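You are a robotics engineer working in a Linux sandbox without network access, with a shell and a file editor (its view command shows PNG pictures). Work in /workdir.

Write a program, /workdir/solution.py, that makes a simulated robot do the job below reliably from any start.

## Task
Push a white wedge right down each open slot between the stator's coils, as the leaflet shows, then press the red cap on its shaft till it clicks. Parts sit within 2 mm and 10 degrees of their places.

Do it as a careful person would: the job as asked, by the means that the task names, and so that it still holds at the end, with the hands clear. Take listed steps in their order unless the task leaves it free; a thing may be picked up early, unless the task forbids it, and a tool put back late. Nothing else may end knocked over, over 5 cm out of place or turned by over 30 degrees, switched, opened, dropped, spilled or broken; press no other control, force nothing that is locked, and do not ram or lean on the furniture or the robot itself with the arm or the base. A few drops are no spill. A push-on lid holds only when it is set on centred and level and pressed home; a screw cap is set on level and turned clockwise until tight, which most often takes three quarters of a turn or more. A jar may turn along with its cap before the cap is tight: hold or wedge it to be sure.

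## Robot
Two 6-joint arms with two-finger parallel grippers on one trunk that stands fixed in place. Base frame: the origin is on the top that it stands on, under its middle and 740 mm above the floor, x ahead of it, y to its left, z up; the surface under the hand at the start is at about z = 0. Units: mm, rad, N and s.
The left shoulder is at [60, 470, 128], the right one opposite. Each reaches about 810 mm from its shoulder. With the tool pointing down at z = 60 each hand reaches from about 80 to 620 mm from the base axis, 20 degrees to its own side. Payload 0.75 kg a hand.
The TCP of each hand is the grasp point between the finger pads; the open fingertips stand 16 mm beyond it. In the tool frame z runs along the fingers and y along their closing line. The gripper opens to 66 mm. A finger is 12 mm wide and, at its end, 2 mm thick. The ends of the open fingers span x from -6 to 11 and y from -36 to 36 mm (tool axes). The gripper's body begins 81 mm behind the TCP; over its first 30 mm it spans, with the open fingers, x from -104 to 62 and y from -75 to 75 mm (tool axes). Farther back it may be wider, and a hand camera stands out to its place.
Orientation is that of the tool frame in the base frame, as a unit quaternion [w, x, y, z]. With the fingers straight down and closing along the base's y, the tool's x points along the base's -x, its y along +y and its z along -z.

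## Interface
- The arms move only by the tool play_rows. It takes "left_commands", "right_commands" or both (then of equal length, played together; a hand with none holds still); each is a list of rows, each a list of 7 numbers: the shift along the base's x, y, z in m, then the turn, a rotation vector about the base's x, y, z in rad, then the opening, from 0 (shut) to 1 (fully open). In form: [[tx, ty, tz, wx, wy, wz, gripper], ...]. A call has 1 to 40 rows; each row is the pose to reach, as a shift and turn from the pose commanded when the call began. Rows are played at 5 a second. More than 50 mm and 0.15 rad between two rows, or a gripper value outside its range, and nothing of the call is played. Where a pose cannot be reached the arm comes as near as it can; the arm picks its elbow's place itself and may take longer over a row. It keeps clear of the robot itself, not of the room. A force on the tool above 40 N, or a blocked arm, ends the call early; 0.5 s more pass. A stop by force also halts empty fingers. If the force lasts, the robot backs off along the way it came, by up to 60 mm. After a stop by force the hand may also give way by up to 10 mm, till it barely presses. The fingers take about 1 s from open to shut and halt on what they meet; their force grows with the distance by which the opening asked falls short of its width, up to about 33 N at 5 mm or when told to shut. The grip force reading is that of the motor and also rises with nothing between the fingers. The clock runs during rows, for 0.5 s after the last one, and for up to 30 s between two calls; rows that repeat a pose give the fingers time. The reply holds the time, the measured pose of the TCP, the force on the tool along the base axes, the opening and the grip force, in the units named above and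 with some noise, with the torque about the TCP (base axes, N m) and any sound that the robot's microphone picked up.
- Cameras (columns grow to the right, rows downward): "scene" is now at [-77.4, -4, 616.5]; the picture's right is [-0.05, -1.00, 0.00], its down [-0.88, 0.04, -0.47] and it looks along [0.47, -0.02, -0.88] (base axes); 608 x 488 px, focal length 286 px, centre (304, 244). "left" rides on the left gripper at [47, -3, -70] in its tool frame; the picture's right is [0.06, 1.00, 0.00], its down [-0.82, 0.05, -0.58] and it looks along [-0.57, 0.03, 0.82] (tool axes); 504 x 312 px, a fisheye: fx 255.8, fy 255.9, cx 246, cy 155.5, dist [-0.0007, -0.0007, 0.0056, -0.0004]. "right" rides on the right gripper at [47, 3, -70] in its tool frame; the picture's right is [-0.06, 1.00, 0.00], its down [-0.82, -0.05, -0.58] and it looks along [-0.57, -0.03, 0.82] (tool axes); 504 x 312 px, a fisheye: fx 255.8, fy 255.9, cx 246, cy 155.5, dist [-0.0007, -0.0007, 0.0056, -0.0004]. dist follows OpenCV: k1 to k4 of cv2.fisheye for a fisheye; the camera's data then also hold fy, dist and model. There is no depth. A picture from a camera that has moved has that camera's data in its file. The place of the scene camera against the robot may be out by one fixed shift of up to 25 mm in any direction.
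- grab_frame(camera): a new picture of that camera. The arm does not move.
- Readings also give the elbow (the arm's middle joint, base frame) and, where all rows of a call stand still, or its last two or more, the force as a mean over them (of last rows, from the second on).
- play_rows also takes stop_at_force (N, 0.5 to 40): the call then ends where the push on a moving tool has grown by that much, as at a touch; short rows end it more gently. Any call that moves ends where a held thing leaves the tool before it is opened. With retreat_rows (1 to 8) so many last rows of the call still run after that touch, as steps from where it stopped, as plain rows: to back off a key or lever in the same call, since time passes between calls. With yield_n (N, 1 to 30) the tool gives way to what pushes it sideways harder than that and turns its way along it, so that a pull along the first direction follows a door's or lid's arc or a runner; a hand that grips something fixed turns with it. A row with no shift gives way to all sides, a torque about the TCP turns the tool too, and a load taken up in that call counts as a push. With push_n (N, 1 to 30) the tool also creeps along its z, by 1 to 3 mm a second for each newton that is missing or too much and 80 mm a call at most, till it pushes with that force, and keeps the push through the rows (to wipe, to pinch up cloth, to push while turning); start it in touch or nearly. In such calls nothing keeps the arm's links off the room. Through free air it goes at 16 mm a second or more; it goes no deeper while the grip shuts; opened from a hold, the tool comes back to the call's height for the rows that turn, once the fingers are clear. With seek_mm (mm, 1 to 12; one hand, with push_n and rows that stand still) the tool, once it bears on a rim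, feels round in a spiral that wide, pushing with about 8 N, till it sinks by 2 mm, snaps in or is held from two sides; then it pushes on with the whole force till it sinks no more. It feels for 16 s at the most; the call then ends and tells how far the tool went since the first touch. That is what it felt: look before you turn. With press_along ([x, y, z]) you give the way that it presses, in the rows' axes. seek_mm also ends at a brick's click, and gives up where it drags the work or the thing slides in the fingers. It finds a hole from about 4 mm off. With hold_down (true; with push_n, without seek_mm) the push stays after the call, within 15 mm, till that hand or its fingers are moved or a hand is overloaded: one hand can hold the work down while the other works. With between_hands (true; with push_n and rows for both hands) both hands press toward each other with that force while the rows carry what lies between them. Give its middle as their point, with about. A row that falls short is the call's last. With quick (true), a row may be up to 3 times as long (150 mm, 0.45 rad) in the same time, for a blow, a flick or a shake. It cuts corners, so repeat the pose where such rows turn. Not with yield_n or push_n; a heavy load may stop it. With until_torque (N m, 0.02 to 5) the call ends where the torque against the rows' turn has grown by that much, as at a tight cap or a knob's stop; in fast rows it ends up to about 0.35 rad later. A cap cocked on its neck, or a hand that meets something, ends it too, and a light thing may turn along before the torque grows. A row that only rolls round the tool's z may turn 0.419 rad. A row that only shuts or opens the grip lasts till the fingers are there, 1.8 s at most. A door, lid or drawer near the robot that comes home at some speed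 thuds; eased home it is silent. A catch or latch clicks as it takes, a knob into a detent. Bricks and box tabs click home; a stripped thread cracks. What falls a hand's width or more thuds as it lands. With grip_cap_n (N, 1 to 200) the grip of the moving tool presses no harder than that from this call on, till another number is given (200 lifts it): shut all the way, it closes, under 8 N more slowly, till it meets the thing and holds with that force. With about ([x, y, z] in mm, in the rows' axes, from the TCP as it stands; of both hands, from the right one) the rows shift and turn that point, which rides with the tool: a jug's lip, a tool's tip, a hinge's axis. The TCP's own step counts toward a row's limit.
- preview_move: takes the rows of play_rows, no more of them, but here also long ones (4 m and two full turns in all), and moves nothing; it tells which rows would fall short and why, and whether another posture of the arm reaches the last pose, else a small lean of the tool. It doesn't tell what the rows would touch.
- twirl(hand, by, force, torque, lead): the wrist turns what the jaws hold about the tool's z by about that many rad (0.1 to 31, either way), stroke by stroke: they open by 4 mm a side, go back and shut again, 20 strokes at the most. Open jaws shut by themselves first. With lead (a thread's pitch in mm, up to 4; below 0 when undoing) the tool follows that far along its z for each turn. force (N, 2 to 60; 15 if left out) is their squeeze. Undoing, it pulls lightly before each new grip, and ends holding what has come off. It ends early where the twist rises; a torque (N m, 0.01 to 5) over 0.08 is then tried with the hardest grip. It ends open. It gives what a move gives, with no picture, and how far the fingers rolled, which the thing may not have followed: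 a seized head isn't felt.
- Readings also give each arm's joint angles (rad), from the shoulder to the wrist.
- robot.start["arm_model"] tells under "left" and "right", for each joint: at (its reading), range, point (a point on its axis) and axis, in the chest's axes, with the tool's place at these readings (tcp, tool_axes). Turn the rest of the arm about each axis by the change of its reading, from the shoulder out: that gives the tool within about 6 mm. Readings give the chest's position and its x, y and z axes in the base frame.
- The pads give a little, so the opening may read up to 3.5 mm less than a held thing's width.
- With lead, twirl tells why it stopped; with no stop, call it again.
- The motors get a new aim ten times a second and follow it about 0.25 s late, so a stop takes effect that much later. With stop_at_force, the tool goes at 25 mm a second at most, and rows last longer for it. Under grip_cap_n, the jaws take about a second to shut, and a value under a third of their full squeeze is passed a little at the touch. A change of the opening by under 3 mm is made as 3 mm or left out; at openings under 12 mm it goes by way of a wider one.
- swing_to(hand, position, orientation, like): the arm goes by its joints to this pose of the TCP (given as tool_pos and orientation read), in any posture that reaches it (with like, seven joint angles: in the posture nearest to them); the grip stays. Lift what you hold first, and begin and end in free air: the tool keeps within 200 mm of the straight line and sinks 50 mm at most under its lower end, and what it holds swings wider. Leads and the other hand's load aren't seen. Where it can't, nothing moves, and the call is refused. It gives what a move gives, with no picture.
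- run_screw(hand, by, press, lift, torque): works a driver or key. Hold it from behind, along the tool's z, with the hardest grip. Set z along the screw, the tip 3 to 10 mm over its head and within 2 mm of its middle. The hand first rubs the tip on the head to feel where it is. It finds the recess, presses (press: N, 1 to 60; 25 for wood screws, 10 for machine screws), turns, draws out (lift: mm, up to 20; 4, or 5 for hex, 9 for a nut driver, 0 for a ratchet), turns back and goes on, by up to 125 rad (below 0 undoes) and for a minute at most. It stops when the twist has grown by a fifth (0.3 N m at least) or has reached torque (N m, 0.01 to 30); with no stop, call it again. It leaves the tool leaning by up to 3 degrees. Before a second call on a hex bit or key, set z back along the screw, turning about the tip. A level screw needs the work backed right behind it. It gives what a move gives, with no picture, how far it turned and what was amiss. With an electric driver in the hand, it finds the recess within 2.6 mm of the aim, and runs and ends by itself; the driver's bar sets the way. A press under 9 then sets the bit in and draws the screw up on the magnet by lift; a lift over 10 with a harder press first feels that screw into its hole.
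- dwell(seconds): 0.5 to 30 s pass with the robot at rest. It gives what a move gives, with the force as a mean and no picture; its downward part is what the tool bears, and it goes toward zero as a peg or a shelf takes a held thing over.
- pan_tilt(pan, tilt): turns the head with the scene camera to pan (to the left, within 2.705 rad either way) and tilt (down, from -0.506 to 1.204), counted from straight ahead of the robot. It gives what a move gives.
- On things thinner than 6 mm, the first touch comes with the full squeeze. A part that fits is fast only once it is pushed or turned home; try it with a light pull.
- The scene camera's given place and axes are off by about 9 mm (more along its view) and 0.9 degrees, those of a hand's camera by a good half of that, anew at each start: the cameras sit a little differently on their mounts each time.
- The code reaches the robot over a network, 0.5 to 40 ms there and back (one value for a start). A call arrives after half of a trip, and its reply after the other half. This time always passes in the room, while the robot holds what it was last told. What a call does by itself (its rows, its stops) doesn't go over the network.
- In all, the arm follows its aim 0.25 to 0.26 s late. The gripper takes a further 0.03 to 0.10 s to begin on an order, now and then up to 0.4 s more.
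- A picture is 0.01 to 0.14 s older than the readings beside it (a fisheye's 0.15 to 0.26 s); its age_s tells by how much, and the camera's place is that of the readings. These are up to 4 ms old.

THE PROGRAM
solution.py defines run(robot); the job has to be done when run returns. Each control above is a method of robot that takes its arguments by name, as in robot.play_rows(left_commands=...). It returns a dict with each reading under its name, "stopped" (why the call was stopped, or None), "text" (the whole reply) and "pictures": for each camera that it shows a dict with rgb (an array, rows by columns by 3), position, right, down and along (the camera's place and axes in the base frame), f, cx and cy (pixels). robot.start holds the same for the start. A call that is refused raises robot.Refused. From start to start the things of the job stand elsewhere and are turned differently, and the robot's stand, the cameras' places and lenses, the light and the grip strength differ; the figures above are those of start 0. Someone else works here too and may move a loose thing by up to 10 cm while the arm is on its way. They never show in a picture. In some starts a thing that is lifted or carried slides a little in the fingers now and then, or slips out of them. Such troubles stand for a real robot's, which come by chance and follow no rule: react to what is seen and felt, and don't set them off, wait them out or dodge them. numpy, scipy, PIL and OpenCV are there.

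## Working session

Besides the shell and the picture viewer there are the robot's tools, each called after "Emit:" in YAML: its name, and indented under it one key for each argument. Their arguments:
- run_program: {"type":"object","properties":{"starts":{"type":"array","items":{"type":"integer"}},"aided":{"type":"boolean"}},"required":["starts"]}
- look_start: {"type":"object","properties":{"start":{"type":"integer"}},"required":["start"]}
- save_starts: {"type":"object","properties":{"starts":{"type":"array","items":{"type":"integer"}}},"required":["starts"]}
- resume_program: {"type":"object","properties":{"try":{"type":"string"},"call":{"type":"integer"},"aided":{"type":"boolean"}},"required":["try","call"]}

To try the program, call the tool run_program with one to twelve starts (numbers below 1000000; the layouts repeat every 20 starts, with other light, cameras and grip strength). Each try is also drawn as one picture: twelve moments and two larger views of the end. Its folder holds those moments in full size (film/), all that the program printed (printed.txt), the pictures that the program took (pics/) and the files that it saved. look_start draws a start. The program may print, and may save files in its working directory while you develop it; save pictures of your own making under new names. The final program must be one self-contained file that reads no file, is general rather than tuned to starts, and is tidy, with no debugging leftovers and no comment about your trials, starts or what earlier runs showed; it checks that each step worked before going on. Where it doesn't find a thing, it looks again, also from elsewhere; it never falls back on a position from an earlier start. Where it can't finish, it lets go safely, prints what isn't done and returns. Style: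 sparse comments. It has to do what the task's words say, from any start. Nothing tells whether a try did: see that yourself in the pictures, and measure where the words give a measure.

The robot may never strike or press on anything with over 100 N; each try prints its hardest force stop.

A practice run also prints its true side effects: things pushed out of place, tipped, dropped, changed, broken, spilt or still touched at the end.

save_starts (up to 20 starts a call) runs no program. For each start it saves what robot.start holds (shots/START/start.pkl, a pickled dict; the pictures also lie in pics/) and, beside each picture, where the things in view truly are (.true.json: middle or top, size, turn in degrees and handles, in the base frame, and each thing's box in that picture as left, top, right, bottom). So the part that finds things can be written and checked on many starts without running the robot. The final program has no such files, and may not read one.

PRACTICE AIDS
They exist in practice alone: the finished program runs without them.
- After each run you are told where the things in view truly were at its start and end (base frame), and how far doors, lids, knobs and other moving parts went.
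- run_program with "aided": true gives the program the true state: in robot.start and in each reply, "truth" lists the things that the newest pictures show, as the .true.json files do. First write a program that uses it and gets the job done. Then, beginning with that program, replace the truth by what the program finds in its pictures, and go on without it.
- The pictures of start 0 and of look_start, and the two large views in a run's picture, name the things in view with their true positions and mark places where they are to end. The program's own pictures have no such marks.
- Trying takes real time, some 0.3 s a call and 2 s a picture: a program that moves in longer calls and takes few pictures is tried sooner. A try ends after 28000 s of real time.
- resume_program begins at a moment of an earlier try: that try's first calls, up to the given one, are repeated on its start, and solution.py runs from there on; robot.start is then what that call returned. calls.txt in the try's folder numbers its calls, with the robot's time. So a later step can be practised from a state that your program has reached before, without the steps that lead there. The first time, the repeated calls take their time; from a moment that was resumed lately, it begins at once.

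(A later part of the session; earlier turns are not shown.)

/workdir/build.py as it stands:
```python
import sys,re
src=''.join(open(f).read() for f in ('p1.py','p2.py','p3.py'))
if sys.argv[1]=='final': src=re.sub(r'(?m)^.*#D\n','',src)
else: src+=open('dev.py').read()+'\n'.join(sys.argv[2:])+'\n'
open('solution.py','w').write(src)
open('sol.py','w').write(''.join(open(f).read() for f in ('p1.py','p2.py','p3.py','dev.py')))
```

```bash
cd /workdir && ls && wc -l p1.py p2.py p3.py dev.py build.py && cat p1.py
```

```text
arm.py
build.py
dev.py
fing.py
hold.py
kin.py
mont.py
old
p1.py
p2.py
p3.py
pics
runs
scene.py
shots
sol.py
solution.py
start0
t1.py
vis.py
wedge.py
  433 p1.py
  213 p2.py
  491 p3.py
   27 dev.py
    6 build.py
 1170 total
"""Wedges the open slots of a stator, then presses the cap onto its shaft. Units: mm, rad."""
import cv2
import numpy as np
from scipy import ndimage as ndi
from scipy.spatial.transform import Rotation

# Stator frame: origin in the middle of the core's top face, slot k at the angle k * PITCH.
PITCH = np.pi / 8
CORE_Z = 109.3
SLOT_R = 47.8
COIL_TOP = 6.3
SHAFT_TOP = 28.5
WEDGE_LENGTH = 31.0
WEDGE_FOOT = 6.0
POCKETS = (-100, -60, -20, 20, 60, 100)
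CAP_R, CAP_HEIGHT = 10.5, 24.0
# Tool frame: the fingertips end at TIP_Z and span x from TIP_FAR to TIP_NEAR, the camera's side.
TIP_Z, TIP_FAR, TIP_NEAR = 16.0, -1.35, 8.52
PAD_X = (TIP_FAR + TIP_NEAR) / 2
FULL_GAP = 66.0
DOWN = np.diag([-1.0, 1.0, -1.0])
TRAVEL_Z = 200.0


class Stuck(Exception):
    pass


# ---------------------------------------------------------------- geometry

def rot(w):
    return Rotation.from_rotvec(w).as_matrix()


def rotvec(R):
    return Rotation.from_matrix(R).as_rotvec()


def ry(a):
    return rot([0, a, 0])


def rz(a):
    return rot([0, 0, a])


def pose(R=np.eye(3), t=(0, 0, 0)):
    T = np.eye(4)
    T[:3, :3], T[:3, 3] = R, t
    return T


def shift(x=0, y=0, z=0):
    return pose(t=(x, y, z))


def at_height(T, z):
    return shift(z=z - T[2, 3]) @ T


def inv(T):
    return pose(T[:3, :3].T, -T[:3, :3].T @ T[:3, 3])


def apply(T, X):
    return np.asarray(X, float) @ T[:3, :3].T + T[:3, 3]


def twist(T, x):
    return T @ pose(rot(x[:3]), x[3:6])


def offset(A, B):
    D = inv(A) @ B
    return np.r_[rotvec(D[:3, :3]), D[:3, 3]]


def polar(r, a, z=0.0):
    r, a, z = np.broadcast_arrays(r, a, z)
    return np.stack([r * np.cos(a), r * np.sin(a), z], -1).astype(float)


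def norm(v):
    return np.linalg.norm(v, axis=-1)


def unit(v):
    return v / (norm(v)[..., None] + 1e-12)


def bearing(v):
    return np.arctan2(v[1], v[0])


def wrap(a, period=2 * np.pi):
    return (a + period / 2) % period - period / 2


def levelled(T, z):
    return pose(rz(bearing(T[:, 0])), [T[0, 3], T[1, 3], z])


def prism(*sections):
    """Corners of a solid given by its rectangular sections (half length, half width, height)."""
    return np.array([(i * x, j * y, z) for x, y, z in sections for i in (-1, 1) for j in (-1, 1)], float)


# ---------------------------------------------------------------- pictures

class View:
    def __init__(self, pic):
        self.rgb = np.asarray(pic['rgb'], np.float32)
        self.grey = self.rgb.mean(2)
        self.free = np.ones_like(self.grey)
        axes = np.array([pic['right'], pic['down'], pic['along']], float).T
        self.cam = pose(Rotation.from_matrix(axes).as_matrix(), pic['position'])
        self.f = np.array([pic['f'], pic.get('fy', pic['f'])])
        self.c = np.array([pic['cx'], pic['cy']]) - .5
        self.k = pic['dist'] if pic.get('model') == 'fisheye' else None

    def bend(self, a):
        return a * np.polyval([*self.k[::-1], 1], a * a)

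    def project(self, T, X):
        c = apply(T, X)
        if self.k is None:
            return self.c + self.f * c[..., :2] / np.maximum(c[..., 2:], 1)
        r = norm(c[..., :2]) + 1e-9
        return self.c + self.f * c[..., :2] * (self.bend(np.arctan2(r, c[..., 2])) / r)[..., None]

    def shows(self, uv, margin=3):
        inside = np.all((uv > margin) & (uv < np.array(self.grey.shape[::-1]) - 1 - margin), -1)
        return inside & (sample(self.free, uv) > .99)

    def plan(self, centre, half, cell):
        """The picture laid onto the level plane through centre: colours, places and what shows."""
        g = np.arange(-half, half + cell / 2, cell)
        X = np.stack([*np.meshgrid(g, g), np.zeros((len(g), len(g)))], -1) + centre
        uv = self.project(inv(self.cam), X)
        seen = self.shows(uv, 1)
        return sample(self.rgb, uv) * seen[..., None], X, seen


def sample(img, uv, mode=cv2.INTER_LINEAR):
    grid = uv.astype(np.float32).reshape(-1, uv.shape[-2], 2)
    return cv2.remap(img, grid, None, mode, borderMode=cv2.BORDER_REPLICATE).reshape(uv.shape[:-1] + img.shape[2:])


def warmth(rgb):
    return (rgb[..., 0] - rgb[..., 2]) / (rgb[..., 0] + 15)


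def redness(rgb):
    return (rgb[..., 0] - rgb[..., 1]) / (rgb[..., 0] + 15)


def hue(rgb):
    """0 for red, about 0.3 for the holders' orange, 0.5 for copper."""
    return (rgb[..., 1] - rgb[..., 2]) / np.maximum(rgb[..., 0] - rgb[..., 2], 1)


def blobs(mask, least, most=np.inf):
    _, labels, stats, _ = cv2.connectedComponentsWithStats(mask.astype(np.uint8))
    return [labels == j for j in 1 + np.flatnonzero((stats[1:, 4] > least) & (stats[1:, 4] < most))]


# ---------------------------------------------------------------- fitting shapes to edges

def slope(profiles, order=1, sigma=1.3):
    return ndi.gaussian_filter1d(profiles, sigma, 1, order=order) * 2


def brighter(profiles):
    return slope(profiles.mean(2))


def less_orange(profiles):
    return slope(profiles[..., 2] - profiles[..., 0]) * .7


def less_red(profiles):
    return slope(profiles @ [-1, 1.6, -.6])


def any_step(profiles):
    return norm(slope(profiles)) * .8


def normals(view, T, P, D):
    uv = view.project(T, P)
    return uv, unit((view.project(T, P + .1 * D) - uv)[..., ::-1] * [-1, 1])


def outline(T, corners, step):
    """Points and directions along the silhouette of a convex solid, about step pixels apart."""
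    rays = unit(apply(T, corners))
    z = unit(rays.mean(0))
    x = unit(np.cross([0, 1, 0], z))
    flat = np.c_[rays @ x, rays @ np.cross(z, x)] / np.maximum(rays @ z, .01)[:, None]
    ring = cv2.convexHull(flat.astype(np.float32), returnPoints=False)[::-1, 0]
    P, D = [], []
    for i, j in zip(ring, np.roll(ring, -1)):
        n = max(1, int(norm(rays[i] - rays[j]) * 256 / step))
        P.append(corners[i] + np.outer((np.arange(n) + .5) / n, corners[j] - corners[i]))
        D.append(np.tile(unit(corners[j] - corners[i]), (n, 1)))
    return np.concatenate(P), np.concatenate(D)


def find_edges(view, uv, across, reach, response):
    s = np.arange(-reach - 3, reach + 3.01, .5)
    profiles = sample(view.rgb, uv[:, None] + s[:, None] * across[:, None], cv2.INTER_CUBIC)
    strength = response(profiles)[:, 6:-6] / (profiles.max((1, 2))[:, None] + 25)
    s = s[6:-6]
    i = np.clip(np.argmax(strength * np.exp(-.5 * (s / reach) ** 2), 1), 1, len(s) - 2)
    a, b, c = (strength[np.arange(len(i)), i + d] for d in (-1, 0, 1))
    where = s[i] + .5 * np.clip(.5 * (a - c) / np.minimum(a - 2 * b + c, -1e-6), -1, 1)
    return where, np.clip((b - .03) / .1, 0, 1) * (b >= np.maximum(a, c))


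class Fit:
    """Pose T (camera from thing) at which the model's edges lie on the picture's.

    slack says how far the pose may be from the guess: three turns, then three shifts, in the thing's axes.
    """

    def __init__(self, view, guess, model, response, reaches, slack):
        T, slack = guess, np.r_[slack, .25]
        for reach in reaches:
            P, D = model(T)
            uv, across = normals(view, T, P, D)
            shown = view.shows(uv + 1.5 * across, 4)
            error, weight = find_edges(view, uv, across, reach, response)
            weight = weight * shown
            J = np.stack([((view.project(twist(T, d * 1e-4), P) - uv) * across).sum(1) * 1e4 for d in np.eye(6)]
                         + [np.ones(len(P))], 1)
            x, scale = np.zeros(7), max(.5, reach / 3)
            for wide in (2, 2, 1, 1, 1, 1):
                w = weight / (1 + ((error - J @ x) / (scale * wide)) ** 2) ** 2 * (2 / scale) ** 2
                x = np.linalg.solve((J.T * w) @ J + np.diag(slack ** -2.),
                                    (J.T * w) @ error - np.r_[offset(guess, T), 0] / slack ** 2)
            T = twist(T, x)
        self.T, self.points, self.shown = T, P, shown
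        self.good = (weight > .2) & (abs(error - J @ x) < .7)
        self.count = int(self.good.sum())
        self.share = self.count / max(shown.sum(), 1)


# ---------------------------------------------------------------- the fingers in their own camera

def finger_edges(gap):
    near, far = np.array([TIP_NEAR, -.05, TIP_Z]), np.array([TIP_FAR, -.05, TIP_Z])
    back = near + [0, 1.88, 0]
    edges = [(far, far + [-14.69, 4.1, -40], 16), (back + [5.99, 13.25, -30], back, 16), (near, far, 7)]
    P, D = [], []
    for side in (1, -1):
        for a, b, n in edges:
            P.append((np.linspace(a, b, n + 2)[1:-1] + [0, gap / 2, 0]) * [1, side, 1])
            D.append(np.tile(unit(b - a) * [side, 1, side], (n, 1)))
    return np.concatenate(P), np.concatenate(D)


def fit_fingers(view, told_mount, gap):
    P, D = finger_edges(gap)
    img = np.log(cv2.GaussianBlur(view.grey, (0, 0), 1.5) + 10)
    g = np.arange(-15, 16.)
    shifts = np.stack(np.meshgrid(g, g, g[::2]), -1).reshape(-1, 1, 3)
    uv, across = normals(view, inv(told_mount), P[::2] + shifts, D[::2])
    score = np.minimum(sample(img, uv + 2 * across) - sample(img, uv - 2 * across), .5).mean(1)
    guess = inv(told_mount) @ pose(t=shifts[np.argmax(score), 0])
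    return Fit(view, guess, lambda T: (P, D), brighter, (5, 3, 2, 1.5), [.006] * 3 + [5] * 3)


def finger_mask(view, mount, gap):
    rim = np.array([(TIP_FAR - 22, 6.1, -44), (TIP_FAR, 0, TIP_Z), (TIP_NEAR, 0, TIP_Z), (TIP_NEAR, 1.9, TIP_Z),
                    (TIP_NEAR + 9, 21.8, -29), (TIP_NEAR + 21, 24, -45), (TIP_NEAR + 21, 70, -45),
                    (TIP_FAR - 22, 120, -60), (TIP_FAR - 29, 8, -63)])
    rim = np.concatenate([np.linspace(a, b, 8) for a, b in zip(rim, np.roll(rim, -1, 0))]) + [0, gap / 2, 0]
    free = np.ones_like(view.grey)
    for side in (1, -1):
        cv2.fillPoly(free, [np.rint(view.project(inv(mount), rim * [1, side, 1])).astype(np.int32)], 0)
    return cv2.erode(free, np.ones((3, 3), np.uint8))


# ---------------------------------------------------------------- the stator

def stator_edges():
    hole = np.array([(51.47, -1.18, 0), (53.24, -2.66, 0), (59.55, -3.94, 0), (60.54, 0, 0),
                     (59.55, 3.94, 0), (53.24, 2.66, 0), (51.47, 1.18, 0)])
    rows = []
    for k in range(16):
        corners = hole @ rz((k + .5) * PITCH).T
        for a, b, n in zip(corners, np.roll(corners, -1, 0), (1, 4, 1, 1, 4, 1, 1)):
            rows += [(p, unit(b - a), False) for p in np.linspace(a, b, n + 2)[1:-1]]
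        rows += [(polar(r, k * PITCH), polar(way, k * PITCH), True) for r, way in zip((55, 57, 59, 61), (1, -1, 1, -1))]
    for k in range(6):
        rows += [(polar(21.5, (k + .5) * np.pi / 3) + polar(3.15, a), polar(1, a + np.pi / 2), False)
                 for a in np.arange(12) * np.pi / 6]
    return [np.array(column) for column in zip(*rows)]


STATOR_P, STATOR_D, IS_SLIT = stator_edges()
STATOR_HOLES = np.r_[polar(56, (np.arange(16) + .5) * PITCH), polar(21.5, (np.arange(6) + .5) * np.pi / 3)]


def fit_stator(view, guess, reaches=(6, 4, 2.5, 1.5), slack=(.02, .02, .03, 6, 6, 6)):
    eye = inv(guess)[:3, 3]
    keep = np.ones(len(STATOR_P), bool)
    for z in (2, 4, 6, 10, 14, 18, 22, 26, 29):
        r = norm((STATOR_P + (eye - STATOR_P) * (z / eye[2]))[:, :2])
        keep &= (r > 9) & ((z > COIL_TOP) | (abs(r - 41) > 7))

    def response(profiles):
        return np.where(IS_SLIT[keep, None], 3 * slope(profiles.mean(2), 2, 1.8), brighter(profiles))

    return Fit(view, guess, lambda T: (STATOR_P[keep], STATOR_D[keep]), response, reaches, slack)


def search_stator(view, near):
    img, X, seen = view.plan(near[:3, 3], 110, 1)
    img = cv2.GaussianBlur(img, (0, 0), .6)
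    grey = img.max(2)
    closed = cv2.morphologyEx(grey, cv2.MORPH_CLOSE, cv2.getStructuringElement(cv2.MORPH_ELLIPSE, (11, 11)))
    dark = np.minimum((closed - grey) / (closed + 15), .5) * seen
    dark = np.pad(cv2.GaussianBlur(dark, (0, 0), 1.5) - cv2.GaussianBlur(dark, (0, 0), 6), 80)
    copper = np.clip(warmth(img) * 2, 0, 1)
    r = np.hypot(*np.mgrid[-75:76, -75:76])
    found = []
    for scale in np.arange(.88, 1.15, .03):
        ring = (abs(r / scale - 41.5) < 6) - .4 * ((r / scale < 30) | (abs(r / scale - 57) < 5))
        base = cv2.filter2D(copper, -1, ring.astype(np.float32), borderType=cv2.BORDER_CONSTANT) / (scale ** 2 * 1500)
        for yaw in bearing(near[:, 0]) + np.linspace(-4, 4, 9) * PITCH / 9:
            spots = np.rint(STATOR_HOLES @ rz(yaw).T * scale).astype(int) + 80
            score = base + sum(dark[y:y + len(X), x:x + len(X)] for x, y, _ in spots)
            found.append((score.max(), scale, yaw, int(np.argmax(score))))
    fits = []
    for _, scale, yaw, i in sorted(found, reverse=True)[:5]:
        guess = inv(view.cam) @ pose(rz(yaw), X.reshape(-1, 3)[i])
        guess[:3, 3] /= scale
        fits.append(fit_stator(view, guess, (6, 4, 3, 2, 1.5), (.06, .06, .1, 20, 20, 20)))
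        if fits[-1].share > .8:
            break
    return max(fits, key=lambda fit: fit.count)


def wedge_tops(view, T):
    """For each slot, how bright the place of a seated wedge's top is against the core; nan where hidden."""
    a = np.arange(16)[:, None] * PITCH
    white = view.rgb.min(2)
    tops = [view.project(T, polar(SLOT_R + d, a + np.linspace(-.03, .03, 5), COIL_TOP)) for d in (-.6, 0, .6)]
    core = view.project(T, polar(np.tile([56, 58, 60], 2), a + np.repeat([-.065, .065], 3)))
    ratio = np.max([sample(white, uv).min(1) for uv in tops], 0) / (np.median(sample(white, core), 1) + 1)
    return np.where(view.shows(core).all(1) & view.shows(tops[1]).all(1), ratio, np.nan)


def stator_spots(view):
    """Likely places of the ring of coils, best first."""
    img, X, _ = view.plan([250, 0, CORE_Z + 4], 360, 2)
    copper = np.clip(warmth(img) * 2, 0, 1)
    y, x = np.mgrid[-34:35, -34:35] * 2.
    r, sector = np.hypot(x, y), np.floor(np.arctan2(y, x) * 4 / np.pi) % 8

    def mean(mask):
        return cv2.filter2D(copper, -1, (mask / mask.sum()).astype(np.float32))

    arcs = np.sort([mean((abs(r - 41) < 5) & (sector == k)) for k in range(8)], 0)
    score = arcs[1:5].mean(0) - mean(r < 28) - mean(abs(r - 57) < 5)
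    spots = []
    while score.max() > .05 and len(spots) < 2:
        spots.append(X.reshape(-1, 3)[np.argmax(score)] - [0, 0, 4])
        score[norm(X - spots[-1]) < 70] = 0
    return spots


# ---------------------------------------------------------------- holders, wedges and the cap

WEDGE = prism((.75, 2.6, 0), (1.55, 3.5, 3.8), (1.55, 3.5, WEDGE_LENGTH - 3.8), (.75, 2.6, WEDGE_LENGTH))
HOLDER_PLATE = prism((29.8, 124.8, 2), (29.8, 124.8, 5.6))
FULL_POCKET = prism((1.75, 3.75, 14.7), (1.75, 3.75, 33.2), (.9, 2.75, 37))
EMPTY_POCKET = prism((2, 4, 15.5))
CAP = np.concatenate([polar(CAP_R, np.arange(32) * np.pi / 16, z) for z in (0, CAP_HEIGHT)])


def holder_spots(view, centre, half):
    """Pose and length of each orange bar; the pose's y runs along the bar."""
    img, X, _ = view.plan([centre[0], centre[1], 6], half, 2)
    mask = (warmth(img) > .4) & (hue(img) > .1) & (hue(img) < .75)
    spots = []
    for blob in blobs(ndi.binary_closing(mask), 1200):
        middle, (a, b), degrees = cv2.minAreaRect(X[blob][:, :2].astype(np.float32))
        if 35 < min(a, b) < 90 and 120 < max(a, b) < 290 and blob.sum() * 4 > .55 * a * b:
            spots.append((pose(rz(np.radians(degrees + 90 * (a > b))), [*middle, 0]), max(a, b)))
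    return spots


def pocket_states(view, T):
    """For each pocket that shows, whether a wedge stands in it."""
    states = {}
    for y in POCKETS:
        uv = view.project(T, [(0, y + dy, z) for dy in (-1.5, 0, 1.5) for z in (21, 24, 27)])
        if view.shows(uv).all():
            states[y] = bool(np.median(warmth(sample(view.rgb, uv))) < .36)
    return states


def fit_holder(view, guess, states, reaches=(10, 6, 3, 2, 2)):
    def model(T):
        parts = [outline(T, HOLDER_PLATE, 7)]
        for y, full in states.items():
            P, D = outline(T, (FULL_POCKET if full else EMPTY_POCKET) + [0, y, 0], 2.5)
            parts.append((P, -D))
        return [np.concatenate(column) for column in zip(*parts)]

    return Fit(view, guess, model, less_orange, reaches, [.05] * 3 + [15] * 3)


def fit_wedge(view, guess, reaches, slack):
    return Fit(view, guess, lambda T: outline(T, WEDGE, 1.2), any_step, reaches, slack)


def cap_spots(view, centre, half, cell):
    """Places of red things of the cap's size that are not printed on paper."""
    img, X, seen = view.plan([centre[0], centre[1], 13], half, cell)
    spots = []
    for blob in blobs((redness(img) > .35) & (hue(img) < .19), 150 / cell ** 2, 1300 / cell ** 2):
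        away = ndi.distance_transform_edt(~blob) * cell
        ground = img[(away > 6) & (away < 18) & seen]
        if np.median(hue(img[blob])) < .14 and len(ground) and np.percentile(warmth(ground), 30) < -.03:
            spots.append(X[blob].mean(0) * [1, 1, 0])
    return spots


def fit_cap(view, guess, reaches=(10, 6, 3, 2), slack=(.02, .02, .001, 8, 8, 8)):
    return Fit(view, guess, lambda T: outline(T, CAP, 2), less_red, reaches, slack)
```

```bash
cd /workdir && cat p2.py dev.py build.py
```

```text
# ---------------------------------------------------------------- the arms

class Chain:
    def __init__(self, start, side):
        model, chest = start['arm_model'][side], np.array(start['chest position'])
        self.used = norm(np.array(model['axis'])) > .5
        self.rest = np.array(model['at'])[self.used]
        self.range = np.array(model['range'])[self.used]
        self.axis = unit(np.array(model['axis'])[self.used])
        self.point = np.array(model['point'])[self.used] + chest
        self.tool = pose(Rotation.from_matrix(np.array(model['tool_axes']).T).as_matrix(), model['tcp'] + chest)
        self.shoulder = self.point[1]
        self.wrist = apply(inv(self.tool), self.point[4])

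    def frames(self, q):
        frames = [np.eye(4)]
        for p, R in zip(self.point, rot(self.axis * (q - self.rest)[:, None])):
            frames.append(frames[-1] @ pose(R, p - R @ p))
        return frames

    def forward(self, q):
        return self.frames(q)[-1] @ self.tool

    def inverse(self, goal, q):
        for _ in range(40):
            frames = self.frames(q)
            T = frames[-1] @ self.tool
            error = np.r_[goal[:3, 3] - T[:3, 3], 200 * rotvec(goal[:3, :3] @ T[:3, :3].T)]
            if abs(error).max() < 2e-3:
                break
            axes = np.array([F[:3, :3] @ a for F, a in zip(frames, self.axis)])
            points = np.array([apply(F, p) for F, p in zip(frames, self.point)])
            J = np.c_[np.cross(axes, T[:3, 3] - points), 200 * axes]
            step = np.linalg.solve(J @ J.T + 4 * np.eye(6), J @ error)
            q = q + step * min(1, .4 / abs(step).max())
        return q

    def stretch(self, T):
        return norm(apply(T, self.wrist) - self.shoulder)


class Arm:
    """Moves in joint space so as to allow for sag and friction. Poses are those the hand's camera last confirmed."""

    MAX_STRETCH = 594.0
    LANDING_WAY = np.array([-1., 1, 1, -1, -1, -1])
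    RUN_UP = np.array([14, 18, 20, 22, 24, 22]) * 1e-3

    def __init__(self, robot, side, arms):
        self.robot, self.side, self.arms = robot, side, arms
        self.chain = Chain(robot.start, side)
        self.sign = np.sign(self.chain.shoulder[1])
        self.correction = np.eye(3), np.zeros(3)
        self.bias = np.zeros(6)
        self.opening = FULL_GAP
        self.clicked = False
        self.take(robot.start)
        self.command, self.command_known = self.q, False
        view = View(robot.start['pictures'][side])
        self.told_mount = inv(self.read) @ view.cam
        self.fingers = fit_fingers(view, self.told_mount, self.gap)

    def take(self, reply):
        w, x, y, z = reply[self.side + '_orientation']
        self.read = pose(Rotation.from_quat([x, y, z, w]).as_matrix(), reply[self.side + '_tool_pos'])
        self.q = self.chain.inverse(self.read, np.array(reply[self.side + '_joint angles'])[self.chain.used])
        self.gap = reply[self.side + '_finger_gap']
        self.force = np.array(reply[self.side + '_contact_force'])
        self.clicked |= any(line.startswith('heard') and 'click' in line for line in reply.get('text', '').split('\n'))

    def corrected(self, T):
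        return pose(self.correction[0] @ T[:3, :3], T[:3, 3] + self.correction[1])

    def uncorrected(self, T):
        return pose(self.correction[0].T @ T[:3, :3], T[:3, 3] - self.correction[1])

    @property
    def T(self):
        return self.corrected(self.read)

    @property
    def mount(self):
        return inv(self.fingers.T)

    def anchor(self, place, seen):
        T = place @ inv(self.mount @ seen)
        self.correction = T[:3, :3] @ self.read[:3, :3].T, T[:3, 3] - self.read[:3, 3]

    def look(self):
        view = View(self.robot.grab_frame(camera=self.side)['pictures'][self.side])
        if self.fingers.share < .7 and self.gap > 60:
            self.fingers = max(self.fingers, fit_fingers(view, self.told_mount, self.gap), key=lambda fit: fit.share)
        view.cam = self.T @ self.mount
        view.free = finger_mask(view, self.mount, self.gap)
        note(cam=view.cam, mount=self.mount, gap=self.gap, side=self.side)  #D
        return view

    def joints(self, goal, near=None):
        """Joint angles for a pose; beyond its reach the hand leans toward the shoulder."""
        G = self.uncorrected(goal)
        out = bearing(G[:3, 3] - self.chain.shoulder)
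        pivot = apply(G, [PAD_X, 0, 36])
        for _ in range(6):
            R = rot(polar(max(0, self.chain.stretch(G) - self.MAX_STRETCH) / 240, out - np.pi / 2))
            G = pose(R, pivot - R @ pivot) @ G
        if near is None:
            roll = wrap(bearing(G[:, 1]) - np.pi / 2 - out)
            near = np.array([out * np.sign(self.chain.axis[0, 2]), .3, 1.3, 0, 1.5, roll * np.sign(self.chain.axis[5, 2])])
        return self.chain.inverse(G, near)

    def aim(self, q, way):
        """The command under which the joints come to q while turning in the given directions (0: at rest)."""
        d = norm((self.chain.forward(q)[:3, 3] - self.chain.shoulder)[:2])
        sag = np.array([0, np.interp(d, [200, 370, 520], [7, 20, 25]), np.interp(d, [370, 500], [5, 9]), 0, 0, 0])
        drag = np.array([1.7, np.interp(d, [200, 460], [11, 21.5]), 6, 3, 3, 3])
        return q + (way * drag - sag) * 1e-3

    def play(self, commands):
        steps = [(self.command, self.chain.forward(self.command))]
        for q in commands:
            last, gap = steps[-1][0], offset(steps[-1][1], self.chain.forward(q))
            n = 1 + int(max(norm(gap[:3]) / .14, norm(gap[3:]) / 47))
            steps += [(p, self.chain.forward(p)) for p in np.linspace(last, q, n + 1)[1:]]
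        for i in range(0, len(steps) - 1, 40):
            (_, C), *chunk = steps[i:i + 41]
            rows = [np.r_[(G - C)[:3, 3] / 1000, rotvec(G[:3, :3] @ C[:3, :3].T), self.opening / FULL_GAP].tolist()
                    for _, G in chunk]
            reply = self.robot.play_rows(**{self.side + '_commands': rows})
            self.take(reply)
            self.command = chunk[-1][0]
            note(T=self.T, q=self.q, qc=self.command, side=self.side)  #D
            if reply['stopped'] or 'reach' in reply['text'] or 'short' in reply['text']:
                self.command = self.q
                for arm in self.arms:
                    arm.command_known = False
                return False
        return True

    def regain_command(self):
        """A stop leaves the commanded pose unknown; a swing on the spot, in free air, sets it again."""
        if self.command_known:
            return
        q = self.aim(self.joints(shift(z=4) @ self.T, self.q), 0)
        G = self.chain.forward(q)
        x, y, z, w = Rotation.from_matrix(G[:3, :3]).as_quat().tolist()
        like = np.zeros(7)
        like[self.chain.used] = q
        try:
            self.take(self.robot.swing_to(hand=self.side, position=G[:3, 3].tolist(), orientation=[w, x, y, z],
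                                          like=like.tolist()))
        except self.robot.Refused:
            return
        self.command, self.command_known = q, True

    def move(self, *goals, pace=36):
        """Straight lines through the goals, at about pace mm a row."""
        path, clock, A = [self.q], [0], self.T
        for B in goals:
            turn = self.joints(B) - path[-1]
            spin = turn[0] * self.chain.axis[0, 2] + turn[5] * self.chain.axis[5, 2]
            rest, d = rotvec(rz(-spin) @ B[:3, :3] @ A[:3, :3].T), (B - A)[:3, 3]
            rows = max(norm(d) / pace, np.hypot(spin, norm(rest)) / .125, .01)
            n = 1 + int(rows)
            for k in np.arange(1, n + 1) / n:
                path.append(self.joints(pose(rz(spin * k) @ rot(rest * k) @ A[:3, :3], A[:3, 3] + d * k), path[-1]))
                clock.append(clock[-1] + rows / n)
            A = B
        speeds = np.r_[.5, np.ones(max(0, int(clock[-1] - .5))), .6, .3, .12]
        times = np.cumsum(speeds) / speeds.sum() * clock[-1]
        path = np.stack([np.interp(times, clock, column) for column in np.array(path).T], 1)
        way = np.clip((path[1] - self.q) / .006, -1, 1)
        commands = [self.aim(self.q, way)]
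        for last, q in zip([self.q, *path], path):
            way = np.clip(way + (q - last) / .004, -1, 1)
            commands.append(self.aim(q, way))
        return self.play(commands)

    def rise(self, by):
        return self.move(shift(z=by) @ self.T, pace=8)

    def travel(self, goal, correction=None):
        """Up, across and down. correction is the one that holds where the hand is going."""
        for _ in range(3):
            if not self.command_known:
                if self.T[2, 3] < TRAVEL_Z - 20:
                    self.move(at_height(self.T, TRAVEL_Z))
                self.regain_command()
            self.correction = correction or self.correction
            corners = [at_height(T, TRAVEL_Z) for T in (self.T, goal) if T[2, 3] < TRAVEL_Z]
            if self.move(*corners, goal):
                return
        raise Stuck('the %s arm cannot get where it has to go' % self.side)

    def park(self):
        goal = pose(rz(-self.sign * np.pi / 2) @ DOWN, [330, self.sign * 370, 260])
        if norm((self.T - goal)[:3, 3]) > 40:
            self.travel(goal)

    def land(self, q, gain=.3):
        """Comes down on q with every joint turning the same way each time, so that its friction repeats."""
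        run_up = -self.LANDING_WAY * self.RUN_UP
        end = self.aim(q, self.LANDING_WAY) + self.bias
        self.play([self.aim(q + run_up, -self.LANDING_WAY)] * 2 + [end + k * run_up for k in (1, .6, .3, .12, 0)])
        self.bias = np.clip(self.bias + gain * np.clip(q - self.q, -.008, .008), -.012, .012)

    def relax(self):
        self.play([self.aim(self.q, 0)])

    def grip(self, opening):
        self.opening = opening
        self.play([self.command])


import pickle, sys, time
np.set_printoptions(suppress=True, precision=2, linewidth=170, legacy='1.25')
LOG = [{}]
TRACE = []
def note(**kw): LOG[-1].update({k: dict(vars(v)) if isinstance(v, Fit) else v for k, v in kw.items()})
def say(*a): TRACE.append('%d ' % (len(LOG) - 1) + ' '.join(('%.2f' % x) if isinstance(x, float) else str(x) for x in a))
class Spy:
    def __init__(s, robot): s.robot, s.start, s.Refused = robot, robot.start, robot.Refused
    def __getattr__(s, name):
        def call(**kw):
            f = sys._getframe(1); who = []
            while f and len(who) < 5: who.append(f.f_code.co_name); f = f.f_back
            try: r = getattr(s.robot, name)(**kw)
            except s.Refused as e:
                LOG.append(dict(call=name, kw=kw, who=who, refused=str(e))); say('REFUSED', name, e); raise
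            LOG.append(dict(call=name, kw=kw, r=r, who=who, t=time.time()))
            odd = [l for l in r.get('text', '').split('\n') if not l.startswith(('left', 'right', 'chest', 'head', 'time_s', 'stops so far'))]
            if odd and name != 'grab_frame': say('!!', who[1:3], str(odd)[:200])
            return r
        return call
real_run = run
def run(robot):
    try: real_run(Spy(robot))
    finally:
        pickle.dump((robot.start, LOG), open('log.pkl', 'wb')); open('trace.txt', 'w').write('\n'.join(TRACE) + '\n')
import sys,re
src=''.join(open(f).read() for f in ('p1.py','p2.py','p3.py'))
if sys.argv[1]=='final': src=re.sub(r'(?m)^.*#D\n','',src)
else: src+=open('dev.py').read()+'\n'.join(sys.argv[2:])+'\n'
open('solution.py','w').write(src)
open('sol.py','w').write(''.join(open(f).read() for f in ('p1.py','p2.py','p3.py','dev.py')))
```

```bash
cd /workdir && cat p3.py
```

```text
# ---------------------------------------------------------------- working over the stator

HAND = np.array([(x, y, z) for x in np.linspace(-104, 62, 15) for y in (-30, -15, 0, 15, 30) for z in (-81, -140)]
                + [(x, y, z) for x in (-35, 0, 35) for y in (-75, -50, 50, 75) for z in (-81, -140)]
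                + [(x, y, -55) for x in (-25, 30, 65) for y in (-25, 0, 25)]
                + [(x * (1 + k), y * (1 + 1.6 * k), TIP_Z - 35 * k) for x in (-9, 12) for y in (-16, 16) for k in (0, 1, 2)])
FINGERTIPS = pose(DOWN @ rz(np.pi), [PAD_X, 0, TIP_Z])


def grasp(height, lean):
    """The tool in the frame of an upright thing: camera toward its x, fingertips at that height."""
    return shift(z=height) @ pose(ry(lean)) @ inv(FINGERTIPS)


class Stator:
    def __init__(self, T):
        self.T = T
        self.corrections = {}

    def slot(self, k):
        return self.T @ pose(rz(k * PITCH)) @ shift(x=SLOT_R)

    def sight(self, arm):
        """Corrects the arm's pose by a picture of the stator; returns that picture, or None."""
        view = arm.look()
        fit = fit_stator(view, inv(view.cam) @ self.T)
        if fit.share < .62:
            fit = max(fit, search_stator(view, self.T), key=lambda f: f.count)
        note(fit=fit, S=self.T)  #D
        if fit.count < 35 or fit.share < .35:
            say('no stator', fit.count, fit.share)  #D
            return None
        arm.anchor(self.T, fit.T)
        self.corrections[arm] = arm.correction
        view.cam = self.T @ inv(fit.T)
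        return view

    def clearance(self, G):
        """Room between the hand at G and the stator, its shaft and the head's post."""
        X = apply(G, HAND)
        r = norm(X[:, :2] - self.T[:2, 3])
        return min(np.maximum(r - 72, X[:, 2] - CORE_Z - COIL_TOP).min(),
                   np.maximum(r - 12, X[:, 2] - CORE_Z - SHAFT_TOP).min(), norm(X[:, :2]).min() - 30)


class Descent:
    """Brings a frame that rides with the tool (held) down on a target on the stator.

    The last stretch is made by the shoulder alone, which moves the tool almost plumb at this height,
    while friction holds the other joints.
    """

    SHOULDER = np.array([0., 1, 0, 0, 0, 0])

    def __init__(self, arm, stator, target, held):
        self.arm, self.stator, self.target, self.held = arm, stator, target, held
        self.lever = norm((target[:3, 3] - arm.chain.shoulder)[:2])

    def above(self, z):
        return self.target @ shift(z=z) @ inv(self.held)

    def place(self, q=None):
        T = self.arm.T if q is None else self.arm.corrected(self.arm.chain.forward(q))
        return (inv(self.target) @ T @ self.held)[:3, 3]

    @property
    def height(self):
        return self.place()[2]

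    def lowered(self, q, z):
        for _ in range(3):
            q = q + self.SHOULDER * (self.place(q)[2] - z) / self.lever
        return q

    def miss(self, z):
        return self.place(self.lowered(self.arm.q, z))[:2]

    def sight(self):
        view = self.stator.sight(self.arm) or self.stator.sight(self.arm)
        if view is None:
            raise Stuck('the stator does not show in the %s camera' % self.arm.side)
        note(held=self.held)  #D
        return view

    def line_up(self, meet, hover, within, looks=8):
        """Hovers so that going down will be on target at the height meet."""
        def good(slack=1.):
            return np.all(abs(self.miss(meet)) < np.multiply(within, slack)) and -2.2 < self.height - hover < 8

        for _ in range(looks):
            if good():
                return True
            self.arm.regain_command()
            for _ in range(6):
                self.arm.land(self.lowered(self.arm.joints(self.above(meet - 3), self.arm.q), hover))
                if good(1.2):
                    break
            self.sight()
        return good(1.5)

    def press(self, z, beyond, q=None):
        """Goes down to z and aims so much deeper, which the soft arm turns into a push."""
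        arm = self.arm
        q = arm.q if q is None else q
        start, end = (arm.aim(self.lowered(q, h), self.SHOULDER) for h in (self.height, z))
        start[1] = max(start[1], arm.command[1])
        end += np.array([0, 1, .2, 0, 0, 0]) * beyond / self.lever
        n = 2 + int(abs(end - start)[1] * self.lever / 4)
        arm.play([*np.linspace(start, end, n), end])
        say('  press', round(z, 1), beyond, self.place(), arm.force.round(0))  #D


class Holder:
    def __init__(self, arm, T):
        self.arm, self.T = arm, T
        self.correction = None
        self.states = None

    def stock(self):
        return [y for y in POCKETS if self.states.get(y)]

    def sight(self, skip=None):
        view = self.arm.look()
        fit = fit_holder(view, inv(view.cam) @ self.T, {y: full for y, full in self.states.items() if y != skip})
        note(fit=fit)  #D
        if fit.share < .5 or fit.count < 50:
            say('no holder', fit.count, fit.share)  #D
            return None
        self.arm.anchor(self.T, fit.T)
        self.correction = self.arm.correction
        if skip is None:
            self.states.update(pocket_states(view, fit.T))
        return view


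# ---------------------------------------------------------------- the job

class Job:
    GRIP_DEPTH = 10.5

    def __init__(self, robot):
        self.robot = robot
        self.arms = []
        self.arms += [Arm(robot, side, self.arms) for side in ('left', 'right')]
        self.stator = None
        self.holders = {}
        self.todo = ['the wedges', 'the cap']

    def scene_views(self, first=None):
        if first:
            yield View(first)
        for arm in self.arms:
            arm.park()
        for pan, tilt in ((0, 1.1), (.5, 1.1), (-.5, 1.1), (0, .8)):
            self.robot.pan_tilt(pan=pan, tilt=tilt)
            yield View(self.robot.grab_frame(camera='scene')['pictures']['scene'])

    def nearest_arms(self, p):
        return sorted(self.arms, key=lambda arm: norm(p[:2] - arm.chain.shoulder[:2]))

    def use(self, arm):
        for other in self.arms:
            if other is not arm:
                other.park()

    def look_down(self, arm, p, z, toward, correction=None):
        """Puts the open hand at height z, with p in good view and the camera on that side of it."""
        self.use(arm)
        arm.opening = FULL_GAP
        back = .3 * (z + 70 - p[2]) - 47 + (35 if p[2] > 50 else 0)
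        arm.travel(pose(rz(toward + np.pi) @ DOWN, polar(back, toward, z) + [p[0], p[1], 0]), correction)

    def overview(self, arm, turn=0):
        self.look_down(arm, self.stator.T[:3, 3], 205, arm.sign * 2 + turn, self.stator.corrections.get(arm))

    # ------------------------------------------------------------ finding things

    def find_stator(self):
        for scene in self.scene_views(self.robot.start['pictures']['scene']):
            for p in stator_spots(scene):
                self.stator, arm = Stator(pose(t=p)), self.nearest_arms(p)[0]
                self.overview(arm)
                view = arm.look()
                fit = search_stator(view, self.stator.T)
                fit = max((fit_stator(view, fit.T @ pose(rz(k * PITCH)), (2, 1.5)) for k in range(-4, 4)),
                          key=lambda f: f.count)
                note(fit=fit)  #D
                say('stator', fit.count, fit.share, [a.fingers.share for a in self.arms])  #D
                if fit.count > 90 and fit.share > .5:
                    self.stator.T = levelled(view.cam @ fit.T, CORE_Z)
                    arm.anchor(self.stator.T, fit.T)
                    self.stator.corrections[arm] = arm.correction
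                    return arm
        raise Stuck('the stator is not to be found')

    def open_slots(self, arm):
        """Slots without a seated wedge, in the leaflet's order: counter-clockwise from the wedged ones."""
        ratio = np.full(16, np.nan)
        for turn in (0, .5, -.5):
            self.overview(arm, turn)
            view = self.stator.sight(arm)
            if view:
                ratio = np.fmin(ratio, wedge_tops(view, inv(view.cam) @ self.stator.T))
            if not np.isnan(ratio).any():
                break
        else:
            raise Stuck('not all slots can be seen')
        say('tops', ratio.round(1))  #D
        wedged = ratio > .75
        first = max(range(16), key=lambda k: np.cumprod(wedged[(k - 1 - np.arange(16)) % 16]).sum())
        return [k % 16 for k in range(first, first + 16) if not wedged[k % 16]]

    def find_holder(self, arm):
        first = None if arm in self.holders else self.robot.start['pictures']['scene']
        for scene in self.scene_views(first):
            spots = [T for T, _ in holder_spots(scene, [250, 0], 500) if arm.sign * (T - self.stator.T)[1, 3] > 0]
            for T in spots:
                for _ in range(3):
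                    T = T @ pose(rz(np.pi * (T[1, 0] * arm.sign < 0)))
                    self.look_down(arm, T[:3, 3], TRAVEL_Z, bearing(T[:, 0]))
                    view = arm.look()
                    seen = holder_spots(view, T[:2, 3], 240)
                    if not seen:
                        break
                    T, length = min(seen, key=lambda spot: norm((spot[0] - T)[:3, 3]))
                    T = T @ pose(rz(np.pi * (T[1, 0] * arm.sign < 0)))
                    fit = fit_holder(view, inv(view.cam) @ T, {}, (12, 8, 4, 2))
                    states = pocket_states(view, fit.T)
                    fit = fit_holder(view, fit.T, states, (4, 2, 2))
                    note(fit=fit)  #D
                    say('holder', length, fit.count, fit.share, states)  #D
                    if fit.share > .5 and len(states) == len(POCKETS):
                        holder = self.holders[arm] = Holder(arm, levelled(view.cam @ fit.T, 0))
                        arm.anchor(holder.T, fit.T)
                        holder.correction, holder.states = arm.correction, pocket_states(view, fit.T)
                        return
        raise Stuck('the holder on the %s is not to be found' % arm.side)

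    # ------------------------------------------------------------ wedges

    def wedge_lean(self, arm, foot, slot):
        """The least lean of the hand with which it clears the stator at the holder and reaches the slot."""
        kept, arm.correction = arm.correction, self.stator.corrections.get(arm, arm.correction)
        for lean in np.radians([0, 4, 8, 12, 16, 20]):
            hold = grasp(WEDGE_LENGTH - self.GRIP_DEPTH, lean)
            if self.stator.clearance(foot @ hold) > 12 and \
                    arm.chain.stretch(arm.uncorrected(slot @ hold)) < arm.MAX_STRETCH - 4:
                break
        arm.correction = kept
        return lean

    def pick_wedge(self, arm, slot):
        """The pose in the tool frame of a wedge drawn from the arm's holder, or None."""
        holder = self.holders[arm]
        y = max(holder.stock(), key=abs)
        foot = holder.T @ shift(y=y, z=WEDGE_FOOT)
        lean = self.wedge_lean(arm, foot, slot)
        goal = foot @ grasp(WEDGE_LENGTH - self.GRIP_DEPTH, lean)
        self.use(arm)
        arm.opening = 22
        arm.travel(shift(z=28) @ goal, holder.correction)
        if not holder.sight() or not holder.states[y]:
            self.find_holder(arm)
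            return None
        arm.move(goal, pace=9)
        for _ in range(4):
            if np.all(abs(offset(goal, arm.T)[3:]) < [1.4, 1.6, 1.2]):
                break
            arm.land(arm.joints(goal, arm.q), 0)
        arm.grip(0)
        if not 4.5 < arm.gap < 8 or not holder.sight(skip=y):
            say('no grip', arm.gap)  #D
            arm.grip(22)
            arm.rise(30)
            self.find_holder(arm)
            return None
        held = inv(arm.T) @ foot
        held = pose(ry(np.arctan2(-held[0, 2], -held[2, 2])) @ FINGERTIPS[:3, :3], held[:3, 3] * [1, 0, 1])
        arm.rise(32)
        holder.states[y] = False
        fit = fit_wedge(arm.look(), inv(arm.mount) @ held, (4, 2.5, 1.5), (.01, .015, .01, .6, .8, .3))
        note(fit=fit, held=held, tag='lifted')  #D
        say('picked', y, 'lean', round(np.degrees(lean)), held[:3, 3], offset(held, arm.mount @ fit.T) * [57, 57, 57, 1, 1, 1], round(fit.share, 2), arm.gap)  #D
        return arm.mount @ fit.T

    def start_wedge(self, arm, slot, held):
        """Sets the held wedge into the slot as deep as the fingers allow; returns the height of its top."""
        down = Descent(arm, self.stator, slot, held)
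        arm.travel(down.above(18), self.stator.corrections.get(arm))
        for _ in range(4):
            if arm.gap < 4:
                raise Stuck('a wedge fell')
            down.sight()
            down.line_up(-1, 9, .45)
            q = arm.q
            say('  miss', down.miss(-1))  #D
            down.press(-4, 6)
            if -1.5 < down.height < 3:
                down.press(-4, 12, q)
            if down.height < -1.5:
                break
            down.sight()
            say('  MISS', down.place())  #D
            arm.move(down.above(16), pace=8)
        else:
            raise Stuck('a wedge does not enter its slot')
        deepest = COIL_TOP - apply(inv(held), FINGERTIPS[:3, 3])[2]
        for beyond in (12, 22, 30):
            down.press(deepest, beyond)
            if down.height < deepest + 3:
                break
            arm.relax()
        down.sight()
        top = down.height + WEDGE_LENGTH
        arm.relax()
        arm.grip(15)
        return top

    def push_home(self, arm, slot, top):
        down = Descent(arm, self.stator, slot @ shift(x=1), FINGERTIPS)
        for _ in range(4):
            arm.move(shift(z=top + 9 - down.height) @ arm.T, down.above(top + 9), pace=8)
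            if arm.opening:
                arm.grip(0)
            down.sight()
            down.line_up(top - 4, top + 5, [2, 1.2], 3)
            q = arm.q
            for beyond in (14, 26):
                down.press(COIL_TOP, beyond, q)
                if down.height < COIL_TOP + 1 or norm(arm.force) > 32:
                    break
            down.sight()
            top = down.height
            say('  home', down.place())  #D
            if top < COIL_TOP + 1.2:
                return True
        return False

    def wedge_slot(self, k, arms):
        slot = self.stator.slot(k)
        for _ in range(5):
            for arm in arms:
                if arm not in self.stator.corrections:
                    self.overview(arm)
                    self.stator.sight(arm)
                if arm not in self.holders:
                    self.find_holder(arm)
                if self.holders[arm].stock():
                    break
            else:
                raise Stuck('no wedge is left')
            say('SLOT', k, arm.side)  #D
            held = self.pick_wedge(arm, slot)
            if held is not None:
                return self.push_home(arm, slot, self.start_wedge(arm, slot, held))
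        return False

    # ------------------------------------------------------------ the cap

    CAP_GRIP = 9.0

    def cap_grasps(self, p):
        """Ways (arm, camera's side, lean) to take the cap at p, best first."""
        ways = []
        for arm in self.arms:
            home = bearing(arm.chain.shoulder - p)
            for turn in np.radians(np.arange(-135, 136, 15)):
                for lean in np.radians([0, 10, 20, 30, 40]):
                    G = pose(rz(home + turn), p) @ grasp(self.CAP_GRIP, lean)
                    room = min(self.stator.clearance(shift(z=z) @ G) for z in (0, 30, 60, 90))
                    far = max(arm.chain.stretch(shift(z=50) @ G) - 570, 0)
                    cost = 5 * max(18 - room, 0) + 3 * far + 60 * lean + 8 * abs(turn) + norm(arm.chain.shoulder - p) / 20
                    ways.append((cost, arm, home + turn, lean))
        return [way[1:] for way in sorted(ways, key=lambda way: way[0])]

    def sight_cap(self, arm, p):
        """Where the hand's camera sees the cap near p, or None."""
        view = arm.look()
        spots = cap_spots(view, p, 130, 1)
        if not spots:
            return None
        fit = fit_cap(view, inv(view.cam) @ pose(t=min(spots, key=lambda s: norm(s - p))))
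        note(fit=fit, tag='cap')  #D
        say('cap', (view.cam @ fit.T)[:3, 3], fit.count, fit.share)  #D
        return (view.cam @ fit.T)[:3, 3] if fit.share > .5 and fit.count > 15 else None

    def find_cap(self):
        for scene in self.scene_views():
            for p in cap_spots(scene, [250, 0], 450, 2):
                arm, toward, _ = self.cap_grasps(p)[0]
                self.look_down(arm, p, TRAVEL_Z, toward, self.stator.corrections.get(arm))
                p = self.sight_cap(arm, p)
                if p is not None:
                    return p * [1, 1, 0]
        raise Stuck('the cap is not to be found')

    def pick_cap(self):
        for _ in range(5):
            p = self.find_cap()
            arm, toward, lean = self.cap_grasps(p)[0]
            say('cap grasp', arm.side, np.degrees([toward, lean]))  #D
            hold = pose(rz(toward)) @ grasp(self.CAP_GRIP, lean)
            self.use(arm)
            arm.opening = 40
            arm.travel(pose(t=p + [0, 0, 40]) @ hold, self.stator.corrections.get(arm))
            seen = self.sight_cap(arm, p)
            if seen is None or norm(seen - p) > 20:
                continue
            arm.move(pose(t=seen + [0, 0, 22]) @ hold, pose(t=seen) @ hold, pace=9)
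            for _ in range(3):
                if np.all(abs(offset(pose(t=seen) @ hold, arm.T)[3:]) < [1, 2, 1.5]):
                    break
                arm.land(arm.joints(pose(t=seen) @ hold, arm.q), 0)
            arm.grip(0)
            held = inv(arm.T) @ pose(rz(toward), seen)
            held[1, 3] = 0
            if abs(arm.gap - 2 * CAP_R + 1) < 4:
                arm.rise(25)
                fit = fit_cap(arm.look(), inv(arm.mount) @ held, (8, 4, 2, 2), (.02, .03, .001, 2, 1, 1.5))
                note(fit=fit, tag='capheld')  #D
                say('cap held', held[:3, 3], offset(held, arm.mount @ fit.T) * [57, 57, 57, 1, 1, 1], fit.count, fit.share, arm.gap)  #D
                if fit.share > .5 and arm.gap > 15:
                    return arm, arm.mount @ fit.T
            arm.grip(40)
        raise Stuck('the cap cannot be picked up')

    def fit_cap(self):
        arm, held = self.pick_cap()
        centre = self.stator.T[:3, 3]
        shaft = pose(rz(bearing(arm.chain.shoulder - centre)), centre + [0, 0, SHAFT_TOP])
        down = Descent(arm, self.stator, shaft, held)
        arm.travel(down.above(15))
        arm.clicked = False
        for _ in range(3):
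            down.sight()
            down.line_up(-1, 4, .5)
            say('  miss', down.miss(-1))  #D
            down.press(-4, 8)
            if down.height < -1.5:
                break
            down.sight()
            say('  MISS', down.place())  #D
            arm.move(down.above(12), pace=8)
        else:
            raise Stuck('the cap does not go onto the shaft')
        for beyond in (0, 15, 30):
            down.press(-22, beyond)
            say(arm.clicked)  #D
            if arm.clicked:
                break
        down.sight()
        top = down.height + CAP_HEIGHT
        arm.relax()
        arm.grip(36)
        down = Descent(arm, self.stator, shaft, FINGERTIPS)
        arm.move(shift(z=top + 9 - down.height) @ arm.T, down.above(top + 9), pace=8)
        arm.grip(0)
        down.sight()
        down.line_up(top, top + 5, 2, 3)
        for beyond in (10, 20, 30, 40):
            down.press(top, beyond)
            say(arm.clicked)  #D
            if arm.clicked and beyond > 10:
                break
        down.sight()
        say('cap top', down.place())  #D
        arm.rise(25)

    # ------------------------------------------------------------ the whole

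    def work(self):
        arm = self.find_stator()
        slots = self.open_slots(arm)
        arms = self.nearest_arms(self.stator.slot(slots[0])[:3, 3] - self.stator.T[:3, 3])
        slots = slots[:LIMIT]  #D
        for k in slots:
            self.wedge_slot(k, arms)
        self.open_slots(arm)
        self.fit_cap()
        for arm in self.arms:
            arm.park()


def run(robot):
    job = Job(robot)
    try:
        job.work()
    except (Stuck, robot.Refused) as why:
        print('Not done:', why)
```

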